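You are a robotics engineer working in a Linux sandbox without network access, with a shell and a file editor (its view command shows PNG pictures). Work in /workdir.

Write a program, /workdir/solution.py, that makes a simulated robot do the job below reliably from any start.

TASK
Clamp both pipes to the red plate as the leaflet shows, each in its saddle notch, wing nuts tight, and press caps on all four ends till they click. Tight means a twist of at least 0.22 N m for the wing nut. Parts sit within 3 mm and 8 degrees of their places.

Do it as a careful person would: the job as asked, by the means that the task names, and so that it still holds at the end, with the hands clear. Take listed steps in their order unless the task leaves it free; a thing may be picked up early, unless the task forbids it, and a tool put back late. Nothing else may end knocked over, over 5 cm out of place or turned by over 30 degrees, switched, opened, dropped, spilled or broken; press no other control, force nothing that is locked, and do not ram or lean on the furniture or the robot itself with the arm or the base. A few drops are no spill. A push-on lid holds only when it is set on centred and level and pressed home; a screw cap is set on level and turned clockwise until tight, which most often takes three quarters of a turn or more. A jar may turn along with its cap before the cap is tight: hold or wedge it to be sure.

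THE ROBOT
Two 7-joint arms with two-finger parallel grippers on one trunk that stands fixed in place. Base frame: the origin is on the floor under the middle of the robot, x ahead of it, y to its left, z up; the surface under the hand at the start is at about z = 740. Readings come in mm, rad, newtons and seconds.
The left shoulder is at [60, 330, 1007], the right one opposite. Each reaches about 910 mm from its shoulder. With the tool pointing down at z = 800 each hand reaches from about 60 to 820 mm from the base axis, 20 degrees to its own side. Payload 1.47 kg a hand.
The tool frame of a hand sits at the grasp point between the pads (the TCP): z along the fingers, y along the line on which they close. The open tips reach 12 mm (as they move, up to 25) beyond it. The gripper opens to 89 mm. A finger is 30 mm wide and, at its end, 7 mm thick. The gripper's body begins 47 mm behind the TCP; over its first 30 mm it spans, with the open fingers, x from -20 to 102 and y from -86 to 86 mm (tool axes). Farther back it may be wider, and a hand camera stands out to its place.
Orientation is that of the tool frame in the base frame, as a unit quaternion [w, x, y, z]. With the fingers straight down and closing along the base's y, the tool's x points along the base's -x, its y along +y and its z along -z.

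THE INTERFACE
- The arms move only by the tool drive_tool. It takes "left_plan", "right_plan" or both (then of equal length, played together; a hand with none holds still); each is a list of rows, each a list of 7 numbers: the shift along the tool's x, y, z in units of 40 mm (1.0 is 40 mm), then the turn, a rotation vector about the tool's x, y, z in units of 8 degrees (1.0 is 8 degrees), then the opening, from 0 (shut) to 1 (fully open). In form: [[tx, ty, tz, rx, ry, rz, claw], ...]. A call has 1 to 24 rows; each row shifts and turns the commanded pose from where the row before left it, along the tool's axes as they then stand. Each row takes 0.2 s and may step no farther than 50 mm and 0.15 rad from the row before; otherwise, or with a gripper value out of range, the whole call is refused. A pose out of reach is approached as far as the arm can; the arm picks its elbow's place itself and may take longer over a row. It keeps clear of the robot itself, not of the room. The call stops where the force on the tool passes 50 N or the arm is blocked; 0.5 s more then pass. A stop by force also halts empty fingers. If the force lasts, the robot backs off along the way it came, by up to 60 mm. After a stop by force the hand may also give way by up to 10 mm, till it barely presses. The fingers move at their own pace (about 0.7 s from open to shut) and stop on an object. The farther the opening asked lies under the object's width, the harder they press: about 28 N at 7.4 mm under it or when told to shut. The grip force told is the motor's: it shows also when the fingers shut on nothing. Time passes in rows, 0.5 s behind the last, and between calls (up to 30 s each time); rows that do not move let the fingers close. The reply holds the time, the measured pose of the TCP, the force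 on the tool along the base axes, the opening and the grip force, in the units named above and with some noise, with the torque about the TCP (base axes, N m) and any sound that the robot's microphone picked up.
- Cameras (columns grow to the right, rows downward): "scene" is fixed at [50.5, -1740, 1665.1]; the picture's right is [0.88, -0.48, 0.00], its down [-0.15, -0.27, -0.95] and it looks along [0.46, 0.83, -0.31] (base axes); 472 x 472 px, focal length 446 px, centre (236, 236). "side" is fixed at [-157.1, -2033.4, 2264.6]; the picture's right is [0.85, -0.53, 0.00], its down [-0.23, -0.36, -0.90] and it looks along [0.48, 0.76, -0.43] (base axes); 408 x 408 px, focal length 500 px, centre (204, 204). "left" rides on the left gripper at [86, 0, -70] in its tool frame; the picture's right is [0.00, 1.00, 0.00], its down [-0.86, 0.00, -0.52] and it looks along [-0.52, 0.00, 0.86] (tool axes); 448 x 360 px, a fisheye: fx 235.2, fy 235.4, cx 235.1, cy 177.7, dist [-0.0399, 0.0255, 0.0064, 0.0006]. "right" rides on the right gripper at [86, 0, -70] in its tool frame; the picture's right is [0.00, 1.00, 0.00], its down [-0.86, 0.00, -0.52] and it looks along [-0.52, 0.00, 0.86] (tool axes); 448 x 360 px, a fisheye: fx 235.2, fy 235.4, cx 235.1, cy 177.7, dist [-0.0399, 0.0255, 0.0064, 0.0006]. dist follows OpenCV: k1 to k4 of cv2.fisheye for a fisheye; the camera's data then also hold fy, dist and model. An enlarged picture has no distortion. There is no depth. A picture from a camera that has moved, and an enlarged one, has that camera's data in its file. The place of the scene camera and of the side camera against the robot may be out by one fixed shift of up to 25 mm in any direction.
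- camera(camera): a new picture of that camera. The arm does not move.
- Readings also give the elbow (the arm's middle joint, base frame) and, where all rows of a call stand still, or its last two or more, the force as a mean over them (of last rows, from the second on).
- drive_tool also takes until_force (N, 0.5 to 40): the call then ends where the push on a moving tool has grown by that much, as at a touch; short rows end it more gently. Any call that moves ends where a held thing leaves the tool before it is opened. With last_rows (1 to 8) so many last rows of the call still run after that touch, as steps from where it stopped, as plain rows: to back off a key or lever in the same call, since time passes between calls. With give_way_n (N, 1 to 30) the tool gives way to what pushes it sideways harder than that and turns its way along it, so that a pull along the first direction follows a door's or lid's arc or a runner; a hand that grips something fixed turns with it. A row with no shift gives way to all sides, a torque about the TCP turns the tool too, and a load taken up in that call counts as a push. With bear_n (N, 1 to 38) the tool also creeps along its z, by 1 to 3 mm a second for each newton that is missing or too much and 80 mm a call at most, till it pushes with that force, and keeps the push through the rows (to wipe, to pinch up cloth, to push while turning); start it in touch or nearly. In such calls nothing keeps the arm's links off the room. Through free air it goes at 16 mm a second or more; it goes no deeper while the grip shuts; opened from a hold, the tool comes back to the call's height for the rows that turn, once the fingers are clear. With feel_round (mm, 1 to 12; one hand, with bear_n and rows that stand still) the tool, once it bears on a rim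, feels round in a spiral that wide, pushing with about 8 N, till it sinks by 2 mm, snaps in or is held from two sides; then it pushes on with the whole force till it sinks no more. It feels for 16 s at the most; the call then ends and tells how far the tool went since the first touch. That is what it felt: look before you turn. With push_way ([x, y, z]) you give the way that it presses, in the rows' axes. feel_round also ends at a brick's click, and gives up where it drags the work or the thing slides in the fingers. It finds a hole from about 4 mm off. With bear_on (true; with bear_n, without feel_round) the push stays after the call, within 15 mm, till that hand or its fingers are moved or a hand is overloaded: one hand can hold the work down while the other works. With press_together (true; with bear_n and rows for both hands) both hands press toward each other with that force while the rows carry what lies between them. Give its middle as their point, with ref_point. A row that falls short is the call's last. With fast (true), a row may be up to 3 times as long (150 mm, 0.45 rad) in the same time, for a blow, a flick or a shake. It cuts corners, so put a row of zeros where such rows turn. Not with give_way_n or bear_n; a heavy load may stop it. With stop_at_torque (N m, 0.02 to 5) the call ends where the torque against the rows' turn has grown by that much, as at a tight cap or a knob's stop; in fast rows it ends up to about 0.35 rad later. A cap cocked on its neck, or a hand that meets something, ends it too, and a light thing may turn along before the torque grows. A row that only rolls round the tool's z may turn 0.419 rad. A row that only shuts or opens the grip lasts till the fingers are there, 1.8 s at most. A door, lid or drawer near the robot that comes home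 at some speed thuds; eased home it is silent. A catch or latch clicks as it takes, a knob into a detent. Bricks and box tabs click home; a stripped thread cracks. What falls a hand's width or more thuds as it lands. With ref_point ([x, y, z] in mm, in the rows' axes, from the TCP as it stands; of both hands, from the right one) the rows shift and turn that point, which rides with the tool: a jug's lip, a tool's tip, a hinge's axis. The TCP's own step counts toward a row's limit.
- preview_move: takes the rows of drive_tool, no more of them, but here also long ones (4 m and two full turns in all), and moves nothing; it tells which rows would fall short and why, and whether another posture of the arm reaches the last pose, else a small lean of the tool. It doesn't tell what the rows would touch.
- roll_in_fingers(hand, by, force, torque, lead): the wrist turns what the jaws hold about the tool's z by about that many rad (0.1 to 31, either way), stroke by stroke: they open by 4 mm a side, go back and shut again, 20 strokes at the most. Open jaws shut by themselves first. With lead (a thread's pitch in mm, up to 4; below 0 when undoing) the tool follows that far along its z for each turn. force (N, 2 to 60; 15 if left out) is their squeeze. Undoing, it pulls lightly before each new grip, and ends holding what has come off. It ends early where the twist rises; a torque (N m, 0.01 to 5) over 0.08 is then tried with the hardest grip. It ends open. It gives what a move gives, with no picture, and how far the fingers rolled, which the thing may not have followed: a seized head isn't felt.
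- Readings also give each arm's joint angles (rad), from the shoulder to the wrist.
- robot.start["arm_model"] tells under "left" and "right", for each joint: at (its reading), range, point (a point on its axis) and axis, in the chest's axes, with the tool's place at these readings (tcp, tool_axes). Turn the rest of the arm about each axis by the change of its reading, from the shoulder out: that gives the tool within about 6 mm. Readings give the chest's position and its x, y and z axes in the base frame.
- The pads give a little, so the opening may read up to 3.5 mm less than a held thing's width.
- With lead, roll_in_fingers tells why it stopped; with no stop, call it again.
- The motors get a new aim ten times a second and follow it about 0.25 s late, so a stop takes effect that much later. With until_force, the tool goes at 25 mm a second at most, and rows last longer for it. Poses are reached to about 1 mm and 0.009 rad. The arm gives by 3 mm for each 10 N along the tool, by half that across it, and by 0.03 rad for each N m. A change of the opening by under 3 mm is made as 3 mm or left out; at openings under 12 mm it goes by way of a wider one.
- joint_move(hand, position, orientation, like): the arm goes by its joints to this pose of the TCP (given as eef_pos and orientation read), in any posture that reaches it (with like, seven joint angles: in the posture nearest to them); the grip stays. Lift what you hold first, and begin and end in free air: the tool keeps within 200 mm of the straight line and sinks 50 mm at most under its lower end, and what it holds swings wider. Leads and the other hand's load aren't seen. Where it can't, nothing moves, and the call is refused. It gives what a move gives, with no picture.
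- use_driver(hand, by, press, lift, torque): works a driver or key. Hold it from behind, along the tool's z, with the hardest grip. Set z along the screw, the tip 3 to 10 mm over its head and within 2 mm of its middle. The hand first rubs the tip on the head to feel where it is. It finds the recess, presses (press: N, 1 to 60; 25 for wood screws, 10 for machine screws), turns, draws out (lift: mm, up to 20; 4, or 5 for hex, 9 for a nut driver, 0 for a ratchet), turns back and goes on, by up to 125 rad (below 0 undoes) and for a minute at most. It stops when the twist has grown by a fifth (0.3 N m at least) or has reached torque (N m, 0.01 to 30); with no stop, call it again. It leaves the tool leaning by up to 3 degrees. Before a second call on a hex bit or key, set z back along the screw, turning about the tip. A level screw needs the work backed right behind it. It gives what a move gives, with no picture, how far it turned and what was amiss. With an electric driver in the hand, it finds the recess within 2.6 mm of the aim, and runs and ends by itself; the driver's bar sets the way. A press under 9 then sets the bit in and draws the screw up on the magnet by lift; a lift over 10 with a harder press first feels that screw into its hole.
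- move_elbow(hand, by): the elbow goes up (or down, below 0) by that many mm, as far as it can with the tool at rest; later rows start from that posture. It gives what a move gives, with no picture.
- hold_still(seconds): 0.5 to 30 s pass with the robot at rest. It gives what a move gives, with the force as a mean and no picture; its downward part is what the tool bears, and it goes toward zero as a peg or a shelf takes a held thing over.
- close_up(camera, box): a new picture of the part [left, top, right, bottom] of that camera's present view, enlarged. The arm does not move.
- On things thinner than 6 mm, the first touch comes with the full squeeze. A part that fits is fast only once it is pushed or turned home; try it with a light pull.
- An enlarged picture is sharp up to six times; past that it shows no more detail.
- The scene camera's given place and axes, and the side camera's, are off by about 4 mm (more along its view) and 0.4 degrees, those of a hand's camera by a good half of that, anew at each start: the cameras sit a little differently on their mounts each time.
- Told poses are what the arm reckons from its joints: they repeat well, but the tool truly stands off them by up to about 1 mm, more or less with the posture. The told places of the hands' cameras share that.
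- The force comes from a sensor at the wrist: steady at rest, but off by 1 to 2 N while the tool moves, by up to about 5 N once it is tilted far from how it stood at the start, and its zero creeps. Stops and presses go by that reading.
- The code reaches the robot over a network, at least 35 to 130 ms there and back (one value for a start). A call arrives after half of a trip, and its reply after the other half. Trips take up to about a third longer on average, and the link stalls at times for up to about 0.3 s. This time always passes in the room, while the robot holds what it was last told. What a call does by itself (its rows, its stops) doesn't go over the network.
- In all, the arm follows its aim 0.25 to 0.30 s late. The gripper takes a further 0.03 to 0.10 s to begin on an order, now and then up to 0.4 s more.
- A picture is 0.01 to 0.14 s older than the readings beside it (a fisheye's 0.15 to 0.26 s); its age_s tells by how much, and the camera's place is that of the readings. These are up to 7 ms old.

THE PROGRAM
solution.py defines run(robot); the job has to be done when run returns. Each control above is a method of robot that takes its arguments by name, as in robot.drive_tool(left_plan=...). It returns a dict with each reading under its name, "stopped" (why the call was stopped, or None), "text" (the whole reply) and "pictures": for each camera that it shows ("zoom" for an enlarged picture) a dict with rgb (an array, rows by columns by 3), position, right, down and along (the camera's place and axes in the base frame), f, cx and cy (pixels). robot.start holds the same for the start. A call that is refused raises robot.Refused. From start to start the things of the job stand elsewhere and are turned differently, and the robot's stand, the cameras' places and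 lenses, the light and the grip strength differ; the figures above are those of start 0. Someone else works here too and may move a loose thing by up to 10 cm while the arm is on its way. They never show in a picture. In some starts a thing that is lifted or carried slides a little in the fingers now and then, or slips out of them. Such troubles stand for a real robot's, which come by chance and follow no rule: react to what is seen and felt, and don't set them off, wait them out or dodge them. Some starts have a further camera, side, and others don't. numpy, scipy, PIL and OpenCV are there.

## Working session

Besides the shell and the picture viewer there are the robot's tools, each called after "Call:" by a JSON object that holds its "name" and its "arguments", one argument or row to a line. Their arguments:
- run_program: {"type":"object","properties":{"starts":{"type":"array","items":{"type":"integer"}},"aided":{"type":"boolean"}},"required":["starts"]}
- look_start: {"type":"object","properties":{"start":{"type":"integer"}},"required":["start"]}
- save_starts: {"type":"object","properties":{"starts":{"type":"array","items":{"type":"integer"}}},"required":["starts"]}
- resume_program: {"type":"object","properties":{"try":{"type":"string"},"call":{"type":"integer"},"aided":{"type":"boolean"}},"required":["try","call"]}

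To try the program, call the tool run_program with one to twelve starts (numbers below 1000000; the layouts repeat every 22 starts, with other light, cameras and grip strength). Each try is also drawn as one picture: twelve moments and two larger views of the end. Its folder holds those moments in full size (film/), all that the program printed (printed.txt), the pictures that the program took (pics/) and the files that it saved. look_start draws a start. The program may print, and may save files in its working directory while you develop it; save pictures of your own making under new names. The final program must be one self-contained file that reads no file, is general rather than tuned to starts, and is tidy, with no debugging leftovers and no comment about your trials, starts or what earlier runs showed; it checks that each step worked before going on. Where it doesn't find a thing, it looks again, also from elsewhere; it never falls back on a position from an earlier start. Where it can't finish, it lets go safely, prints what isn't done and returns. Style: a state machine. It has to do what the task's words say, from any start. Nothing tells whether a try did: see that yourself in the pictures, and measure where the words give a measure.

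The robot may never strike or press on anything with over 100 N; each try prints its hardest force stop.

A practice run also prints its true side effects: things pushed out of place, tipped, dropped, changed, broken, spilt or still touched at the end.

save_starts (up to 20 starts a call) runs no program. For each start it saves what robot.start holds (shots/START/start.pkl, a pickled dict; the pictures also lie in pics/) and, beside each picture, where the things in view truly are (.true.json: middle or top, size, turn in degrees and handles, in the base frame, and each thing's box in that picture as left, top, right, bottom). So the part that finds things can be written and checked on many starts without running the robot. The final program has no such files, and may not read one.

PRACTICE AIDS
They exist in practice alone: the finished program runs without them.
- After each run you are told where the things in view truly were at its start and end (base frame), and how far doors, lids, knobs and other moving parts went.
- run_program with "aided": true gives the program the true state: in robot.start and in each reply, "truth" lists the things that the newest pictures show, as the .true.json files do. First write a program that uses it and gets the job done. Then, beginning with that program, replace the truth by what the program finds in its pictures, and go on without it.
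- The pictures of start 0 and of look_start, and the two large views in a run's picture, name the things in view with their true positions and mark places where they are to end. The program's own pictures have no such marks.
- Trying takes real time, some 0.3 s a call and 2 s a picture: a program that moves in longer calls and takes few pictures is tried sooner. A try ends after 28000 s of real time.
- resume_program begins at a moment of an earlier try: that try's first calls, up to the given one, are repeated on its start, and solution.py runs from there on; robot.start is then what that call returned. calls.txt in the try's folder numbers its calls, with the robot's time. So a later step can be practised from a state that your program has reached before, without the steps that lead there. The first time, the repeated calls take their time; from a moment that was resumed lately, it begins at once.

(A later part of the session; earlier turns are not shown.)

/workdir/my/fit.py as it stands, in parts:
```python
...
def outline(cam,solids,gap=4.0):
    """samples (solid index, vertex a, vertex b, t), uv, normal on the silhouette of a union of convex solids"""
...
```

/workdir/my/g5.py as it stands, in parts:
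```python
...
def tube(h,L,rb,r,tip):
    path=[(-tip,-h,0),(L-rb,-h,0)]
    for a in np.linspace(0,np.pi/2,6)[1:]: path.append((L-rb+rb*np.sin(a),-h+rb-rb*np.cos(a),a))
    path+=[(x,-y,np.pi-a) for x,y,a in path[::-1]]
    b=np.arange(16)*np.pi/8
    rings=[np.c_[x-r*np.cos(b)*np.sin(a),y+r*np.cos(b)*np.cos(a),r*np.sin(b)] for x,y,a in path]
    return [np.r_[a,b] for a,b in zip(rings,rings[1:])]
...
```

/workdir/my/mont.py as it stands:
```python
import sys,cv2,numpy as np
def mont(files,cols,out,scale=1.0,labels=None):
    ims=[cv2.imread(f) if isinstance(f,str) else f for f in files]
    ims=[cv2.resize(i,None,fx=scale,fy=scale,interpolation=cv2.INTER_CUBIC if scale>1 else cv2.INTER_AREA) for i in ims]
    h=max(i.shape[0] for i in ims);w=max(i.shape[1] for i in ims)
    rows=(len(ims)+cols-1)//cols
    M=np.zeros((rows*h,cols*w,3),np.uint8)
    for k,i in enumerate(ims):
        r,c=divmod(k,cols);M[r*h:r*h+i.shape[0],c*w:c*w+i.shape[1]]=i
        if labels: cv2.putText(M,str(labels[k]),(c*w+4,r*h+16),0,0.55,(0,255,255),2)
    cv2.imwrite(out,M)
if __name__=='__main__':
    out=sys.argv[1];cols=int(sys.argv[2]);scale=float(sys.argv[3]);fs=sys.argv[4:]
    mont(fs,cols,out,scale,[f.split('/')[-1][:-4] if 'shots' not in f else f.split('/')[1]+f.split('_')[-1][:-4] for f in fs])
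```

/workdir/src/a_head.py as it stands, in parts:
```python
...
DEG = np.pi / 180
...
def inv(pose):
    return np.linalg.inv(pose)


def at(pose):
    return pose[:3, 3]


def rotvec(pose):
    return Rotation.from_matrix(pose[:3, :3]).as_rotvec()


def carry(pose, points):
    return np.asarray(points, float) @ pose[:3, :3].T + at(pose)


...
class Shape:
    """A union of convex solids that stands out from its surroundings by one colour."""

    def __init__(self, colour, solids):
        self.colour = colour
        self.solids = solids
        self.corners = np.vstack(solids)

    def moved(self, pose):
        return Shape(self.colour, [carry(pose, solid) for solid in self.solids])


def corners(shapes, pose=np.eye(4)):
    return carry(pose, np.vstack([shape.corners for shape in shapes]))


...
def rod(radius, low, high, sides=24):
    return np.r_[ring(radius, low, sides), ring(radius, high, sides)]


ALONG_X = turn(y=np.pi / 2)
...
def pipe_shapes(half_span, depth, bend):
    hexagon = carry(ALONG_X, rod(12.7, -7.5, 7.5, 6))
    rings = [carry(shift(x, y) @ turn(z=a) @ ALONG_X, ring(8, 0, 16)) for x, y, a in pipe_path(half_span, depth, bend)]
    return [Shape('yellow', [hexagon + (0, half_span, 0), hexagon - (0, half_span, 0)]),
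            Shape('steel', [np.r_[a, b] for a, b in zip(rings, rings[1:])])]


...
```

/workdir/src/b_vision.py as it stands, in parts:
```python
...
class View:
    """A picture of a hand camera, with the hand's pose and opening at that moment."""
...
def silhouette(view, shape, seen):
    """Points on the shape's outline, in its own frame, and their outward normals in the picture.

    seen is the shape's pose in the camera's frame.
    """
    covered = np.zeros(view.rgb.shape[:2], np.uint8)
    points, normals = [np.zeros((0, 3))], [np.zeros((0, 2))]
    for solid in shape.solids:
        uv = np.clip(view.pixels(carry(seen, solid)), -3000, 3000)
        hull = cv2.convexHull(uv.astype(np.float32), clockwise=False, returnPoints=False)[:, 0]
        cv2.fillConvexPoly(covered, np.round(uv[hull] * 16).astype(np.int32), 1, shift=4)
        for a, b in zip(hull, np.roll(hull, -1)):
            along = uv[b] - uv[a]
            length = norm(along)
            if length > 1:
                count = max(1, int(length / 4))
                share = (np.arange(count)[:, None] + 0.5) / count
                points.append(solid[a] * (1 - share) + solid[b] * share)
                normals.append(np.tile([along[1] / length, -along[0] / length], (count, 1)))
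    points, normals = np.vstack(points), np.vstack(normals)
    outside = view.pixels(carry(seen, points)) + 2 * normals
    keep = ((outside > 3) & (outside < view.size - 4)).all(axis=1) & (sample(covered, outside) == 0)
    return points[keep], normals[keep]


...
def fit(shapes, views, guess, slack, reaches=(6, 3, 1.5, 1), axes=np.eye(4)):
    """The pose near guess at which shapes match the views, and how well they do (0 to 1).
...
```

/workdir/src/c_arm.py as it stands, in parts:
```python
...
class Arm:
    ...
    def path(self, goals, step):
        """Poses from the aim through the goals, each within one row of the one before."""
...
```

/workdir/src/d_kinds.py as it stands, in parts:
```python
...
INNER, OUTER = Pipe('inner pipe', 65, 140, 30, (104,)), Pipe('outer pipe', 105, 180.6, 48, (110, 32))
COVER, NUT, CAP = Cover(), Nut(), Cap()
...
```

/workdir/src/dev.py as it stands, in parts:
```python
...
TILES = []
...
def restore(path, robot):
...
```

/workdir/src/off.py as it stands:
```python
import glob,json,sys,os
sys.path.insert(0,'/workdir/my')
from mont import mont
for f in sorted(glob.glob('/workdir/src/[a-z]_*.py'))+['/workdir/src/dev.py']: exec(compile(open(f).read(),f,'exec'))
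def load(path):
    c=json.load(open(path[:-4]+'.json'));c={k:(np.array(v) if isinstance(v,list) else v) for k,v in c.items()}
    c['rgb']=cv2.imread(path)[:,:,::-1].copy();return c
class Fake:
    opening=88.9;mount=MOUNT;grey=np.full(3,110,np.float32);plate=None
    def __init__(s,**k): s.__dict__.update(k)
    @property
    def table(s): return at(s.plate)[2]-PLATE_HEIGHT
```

View /workdir/runs/016_start0/tiles02.png

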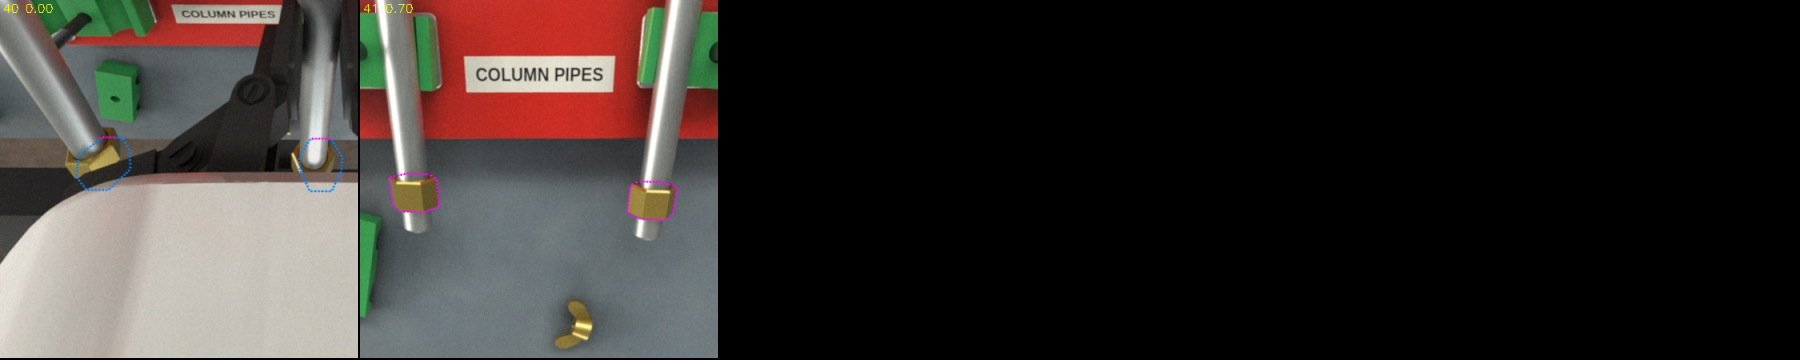

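```bash
cd /workdir; python3 - <<'E'
import cv2,sys
sys.path.insert(0,'my')
from mont import mont
P='runs/016_start0/pics/'
a=cv2.imread(P+'178_zoom.png');b=cv2.imread(P+'196_zoom.png');c=cv2.imread(P+'195_right.png');d=cv2.imread(P+'181_zoom.png')
mont([a,b,c,d],2,'my/a.png',2.0)
E
```

```text
(no output)
```

View /workdir/my/a.png

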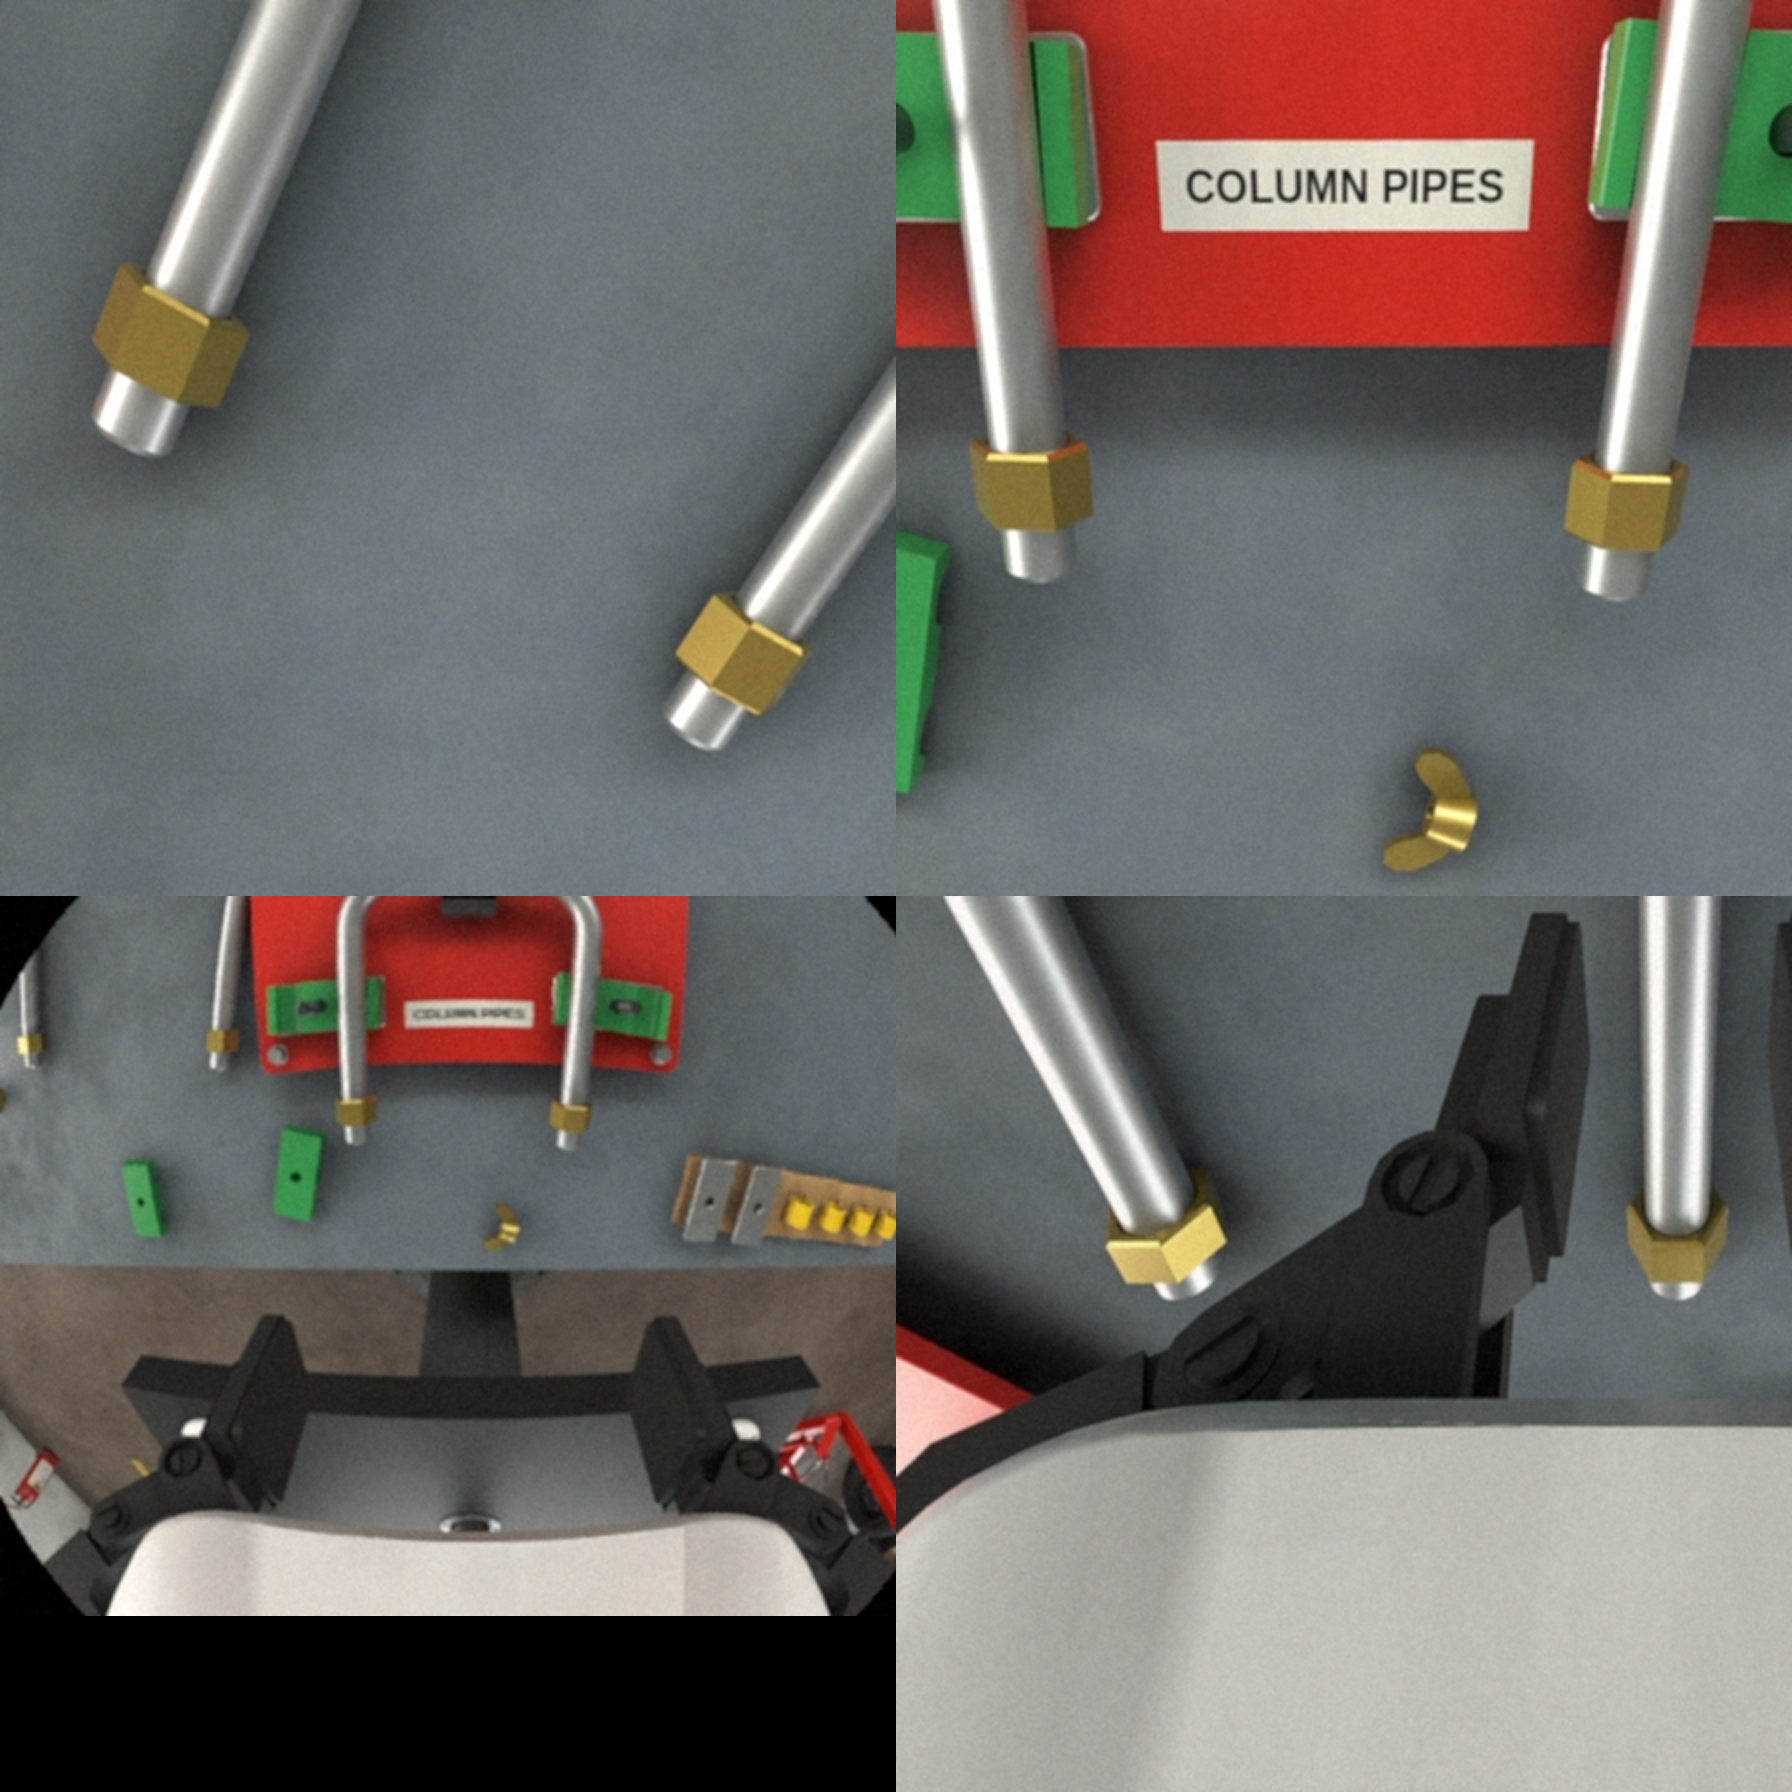

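```bash
cd /workdir/src; cat > t3.py <<'E'
exec(open('off.py').read())
def job_at(r,c): return restore(f'/workdir/runs/{r}/job{c:04d}.pkl',None)[0]
import os
for r in ('016_start0','016_start1','016_start3'):
    for f in sorted(glob.glob(f'/workdir/runs/{r}/job*.pkl')):
        job,state=restore(f,None)
        if state in('slip_on','set_down','lay_pipe'):
            p=job.part; v=p.view
            # the look-again picture: the last zoom before this call
            calls=open(f'/workdir/runs/{r}/calls.txt').read().split('\n')
            n=int(f[-8:-4]); k=sum(1 for l in calls[:n] if 'close_up' in l)
            z=sorted(glob.glob(f'/workdir/runs/{r}/pics/*_zoom.png'))
            arm=job.arm
            v2=View(load(z[k-1]),arm); v2.opening=arm.opening+14
            v3=View(load(z[k]),arm)
            out=[]
            for vs in ([v],[v2],[v,v2]):
                pose,s=fit(p.kind.marks,vs,p.pose,(3,3,3,.3,.3,.1),(4,2,1,1),v2.tool)
                out.append(f"{rotvec(inv(v2.tool)@pose@inv(p.pose)@v2.tool)/DEG} {s:.2f}")
            if p.kind is NUT: out.append(f'tilt {np.arccos(pose[2,2])/DEG:.1f} z {at(pose)[2]-arm.table:.2f} low {corners(NUT.shapes,pose)[:,2].min()-arm.table:.2f}')
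            print(r,n,p.kind.name,*out)
E
python3 t3.py
```

```text
016_start0 72 wing nut [ 1.   -1.72  0.11] 1.00 [ 4.19  5.52 -0.41] 0.80 [ 2.98  5.98 -0.3 ] 0.89 tilt 90.0 z 9.04 low 0.69
016_start0 92 wing nut [ 1.37 -1.87  0.6 ] 0.98 [-0.04  1.99 -0.06] 0.95 [-1.71  0.49 -0.51] 0.93 tilt 92.5 z 7.74 low -0.64
016_start0 112 lower saddle [ 0.1  -0.82 -0.01] 1.00 [0.02 0.89 0.05] 1.00 [-0.02  0.31 -0.  ] 1.00
016_start0 132 lower saddle [-0.48 -0.9  -0.01] 1.00 [ 0.04  0.61 -0.02] 1.00 [-0.07 -0.12 -0.02] 1.00
016_start0 155 inner pipe [ 0.88 -8.35 -0.12] 0.75 [1.15 0.15 0.9 ] 0.61 [ 1.2  -7.51  0.1 ] 0.64
016_start1 70 wing nut [ 3.79  5.66 -0.27] 0.89 [ 0.03 17.61 -0.08] 0.81 [-1.06  3.33 -0.36] 0.89 tilt 89.7 z 7.62 low -0.78
016_start1 91 wing nut [-5.63 -1.   -0.62] 0.90 [-0.29  2.14 -0.34] 1.00 [-0.28  1.83 -0.17] 0.96 tilt 91.2 z 7.55 low -0.85
016_start1 109 lower saddle [-0.52  0.26  0.02] 1.00 [0.21 0.64 0.09] 1.00 [-0.07  0.39 -0.03] 1.00
016_start1 129 lower saddle [-0.07 -0.75  0.02] 1.00 [0.12 0.63 0.03] 1.00 [0.06 0.28 0.02] 1.00
016_start1 152 inner pipe [ 0.09 -9.51 -0.01] 0.74 [0.21 1.94 0.74] 0.63 [ 0.48 -9.44  0.19] 0.70
016_start3 104 wing nut [12.45 21.77  2.56] 0.86 [  0.08 -31.    -0.  ] 0.94 [ 2.91 -8.41  1.  ] 0.70 tilt 101.4 z 10.66 low 1.29
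016_start3 121 wing nut [ 7.74 29.2  -2.27] 0.70 [ -1.26 -31.26  -0.5 ] 0.94 [  0.25 -28.2    0.48] 0.86 tilt 121.2 z 12.39 low -0.13
016_start3 139 lower saddle [ 0.58 -0.64  0.04] 1.00 [0.02 0.74 0.01] 1.00 [0.15 0.03 0.05] 1.00
016_start3 161 lower saddle [ 0.95 -0.05 -0.04] 1.00 [0.04 0.56 0.04] 1.00 [0.16 0.04 0.04] 1.00
016_start3 186 inner pipe [-0.18 -8.53 -0.15] 0.76 [-0.18 -1.05 -0.1 ] 0.58 [ 0.61 -8.53  0.25] 0.71
```

```bash
cd /workdir/src; python3 - <<'E'
p='a_head.py'; s=open(p).read()
s=s.replace('''    """A union of convex solids that stands out from its surroundings by one colour."""

    def __init__(self, colour, solids):
        self.colour = colour
        self.solids = solids
        self.corners = np.vstack(solids)

    def moved(self, pose):
        return Shape(self.colour, [carry(pose, solid) for solid in self.solids])
''','''    """A union of convex solids that stands out by one colour, except where the hiders cross its outline."""

    def __init__(self, colour, solids, hiders=()):
        self.colour = colour
        self.solids = solids
        self.hiders = list(hiders)
        self.corners = np.vstack(solids)

    def moved(self, pose):
        return Shape(self.colour, *([carry(pose, solid) for solid in group] for group in (self.solids, self.hiders)))
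''')
s=s.replace('''    return [Shape('yellow', [hexagon + (0, half_span, 0), hexagon - (0, half_span, 0)]),
            Shape('steel', [np.r_[a, b] for a, b in zip(rings, rings[1:])])]
''','''    tube = [np.r_[a, b] for a, b in zip(rings, rings[1:])]
    return [Shape('yellow', [hexagon + (0, half_span, 0), hexagon - (0, half_span, 0)], (tube[0], tube[-1])),
            Shape('steel', tube)]
''')
open(p,'w').write(s)
p='b_vision.py'; s=open(p).read()
s=s.replace('''    for solid in shape.solids:
        uv = np.clip''','''    for number, solid in enumerate(shape.solids + shape.hiders):
        uv = np.clip''')
s=s.replace("            if length > 1:\n","            if length > 1 and number < len(shape.solids):\n")
open(p,'w').write(s)
E
cat > t3.py <<'E'
exec(open('off.py').read())
data=[]
for r in ('016_start0','016_start1','016_start3'):
    for f in sorted(glob.glob(f'/workdir/runs/{r}/job*.pkl')):
        job,state=restore(f,None)
        if state in('lay_pipe',):
            p=job.part; v=p.view
            calls=open(f'/workdir/runs/{r}/calls.txt').read().split('\n')
            n=int(f[-8:-4]); k=sum(1 for l in calls[:n] if 'close_up' in l)
            z=sorted(glob.glob(f'/workdir/runs/{r}/pics/*_zoom.png'))
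            arm=job.arm
            v2=View(load(z[k-1]),arm); v2.opening=arm.opening+14
            data.append((p,v,v2,arm))
for R in (12.2,12.7,13.2):
  for L in (13,14,15):
    out=[]
    for p,v,v2,arm in data:
        hexagon = carry(ALONG_X, rod(R, -L/2, L/2, 6))
        sh=[Shape('yellow',[hexagon+(0,65,0),hexagon-(0,65,0)],INNER.shapes[0].hiders)]
        pose,s=fit(sh,[v,v2],p.pose,(3,3,3,1e-6,1e-6,.1),(4,2,1,1))
        pose2,s2=fit(sh,[v],p.pose,(3,3,3,1e-6,1e-6,.1),(4,2,1,1))
        out.append(f'{s:.2f} z{at(pose)[2]-arm.table:.1f} {at(pose)-at(p.pose)} | {s2:.2f} z{at(pose2)[2]-arm.table:.1f}')
    print(R,L,*out)
mont([TILES[24],TILES[25],TILES[26],TILES[36],TILES[37],TILES[38]],3,'/workdir/my/a.png',1.3)
E
python3 t3.py
```

```text
12.2 13 0.57 z10.8 [0.21 0.37 0.07] | 0.70 z10.7 0.56 z9.4 [-1.25  0.17 -1.36] | 0.59 z11.1 0.69 z11.4 [-0.47  0.16  0.61] | 0.61 z11.1
12.2 14 0.60 z10.8 [-0.26  0.57  0.1 ] | 0.70 z10.6 0.63 z11.9 [ 0.94 -0.06  1.11] | 0.56 z10.8 0.57 z11.7 [0.07 0.05 0.87] | 0.54 z11.1
12.2 15 0.62 z10.7 [0.15 0.35 0.01] | 0.75 z10.6 0.76 z11.7 [ 0.46 -0.02  0.95] | 0.71 z11.7 0.70 z11.7 [ 0.5  -0.03  0.9 ] | 0.67 z11.8
12.7 13 0.73 z11.2 [-0.44  0.25  0.45] | 0.83 z10.0 0.84 z10.4 [-0.7   0.06 -0.34] | 0.79 z10.5 0.83 z10.6 [-0.82  0.11 -0.22] | 0.84 z10.6
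12.7 14 0.71 z11.1 [-0.22  0.11  0.36] | 0.84 z9.6 0.93 z10.8 [ 0.08 -0.   -0.01] | 0.90 z10.6 0.86 z10.7 [-0.23  0.05 -0.13] | 0.90 z10.6
12.7 15 0.71 z10.8 [ 0.06 -0.04  0.09] | 0.88 z10.2 0.89 z10.7 [ 0.14 -0.01 -0.07] | 0.98 z10.6 0.89 z10.7 [ 0.13  0.   -0.13] | 0.98 z10.6
13.2 13 0.59 z11.0 [-0.47  0.1   0.32] | 0.57 z7.9 0.51 z8.8 [-1.04  0.15 -1.92] | 0.56 z8.8 0.60 z10.9 [-0.69 -0.36  0.06] | 0.56 z9.0
13.2 14 0.56 z10.4 [-0.29 -0.14 -0.35] | 0.58 z8.0 0.51 z9.0 [-0.62  0.07 -1.72] | 0.61 z8.9 0.51 z9.1 [-0.54  0.06 -1.7 ] | 0.60 z9.0
13.2 15 0.56 z9.9 [-0.1  -0.25 -0.79] | 0.58 z7.7 0.49 z8.7 [-0.24  0.03 -2.06] | 0.57 z8.8 0.48 z9.0 [-0.12  0.01 -1.85] | 0.61 z9.0
```

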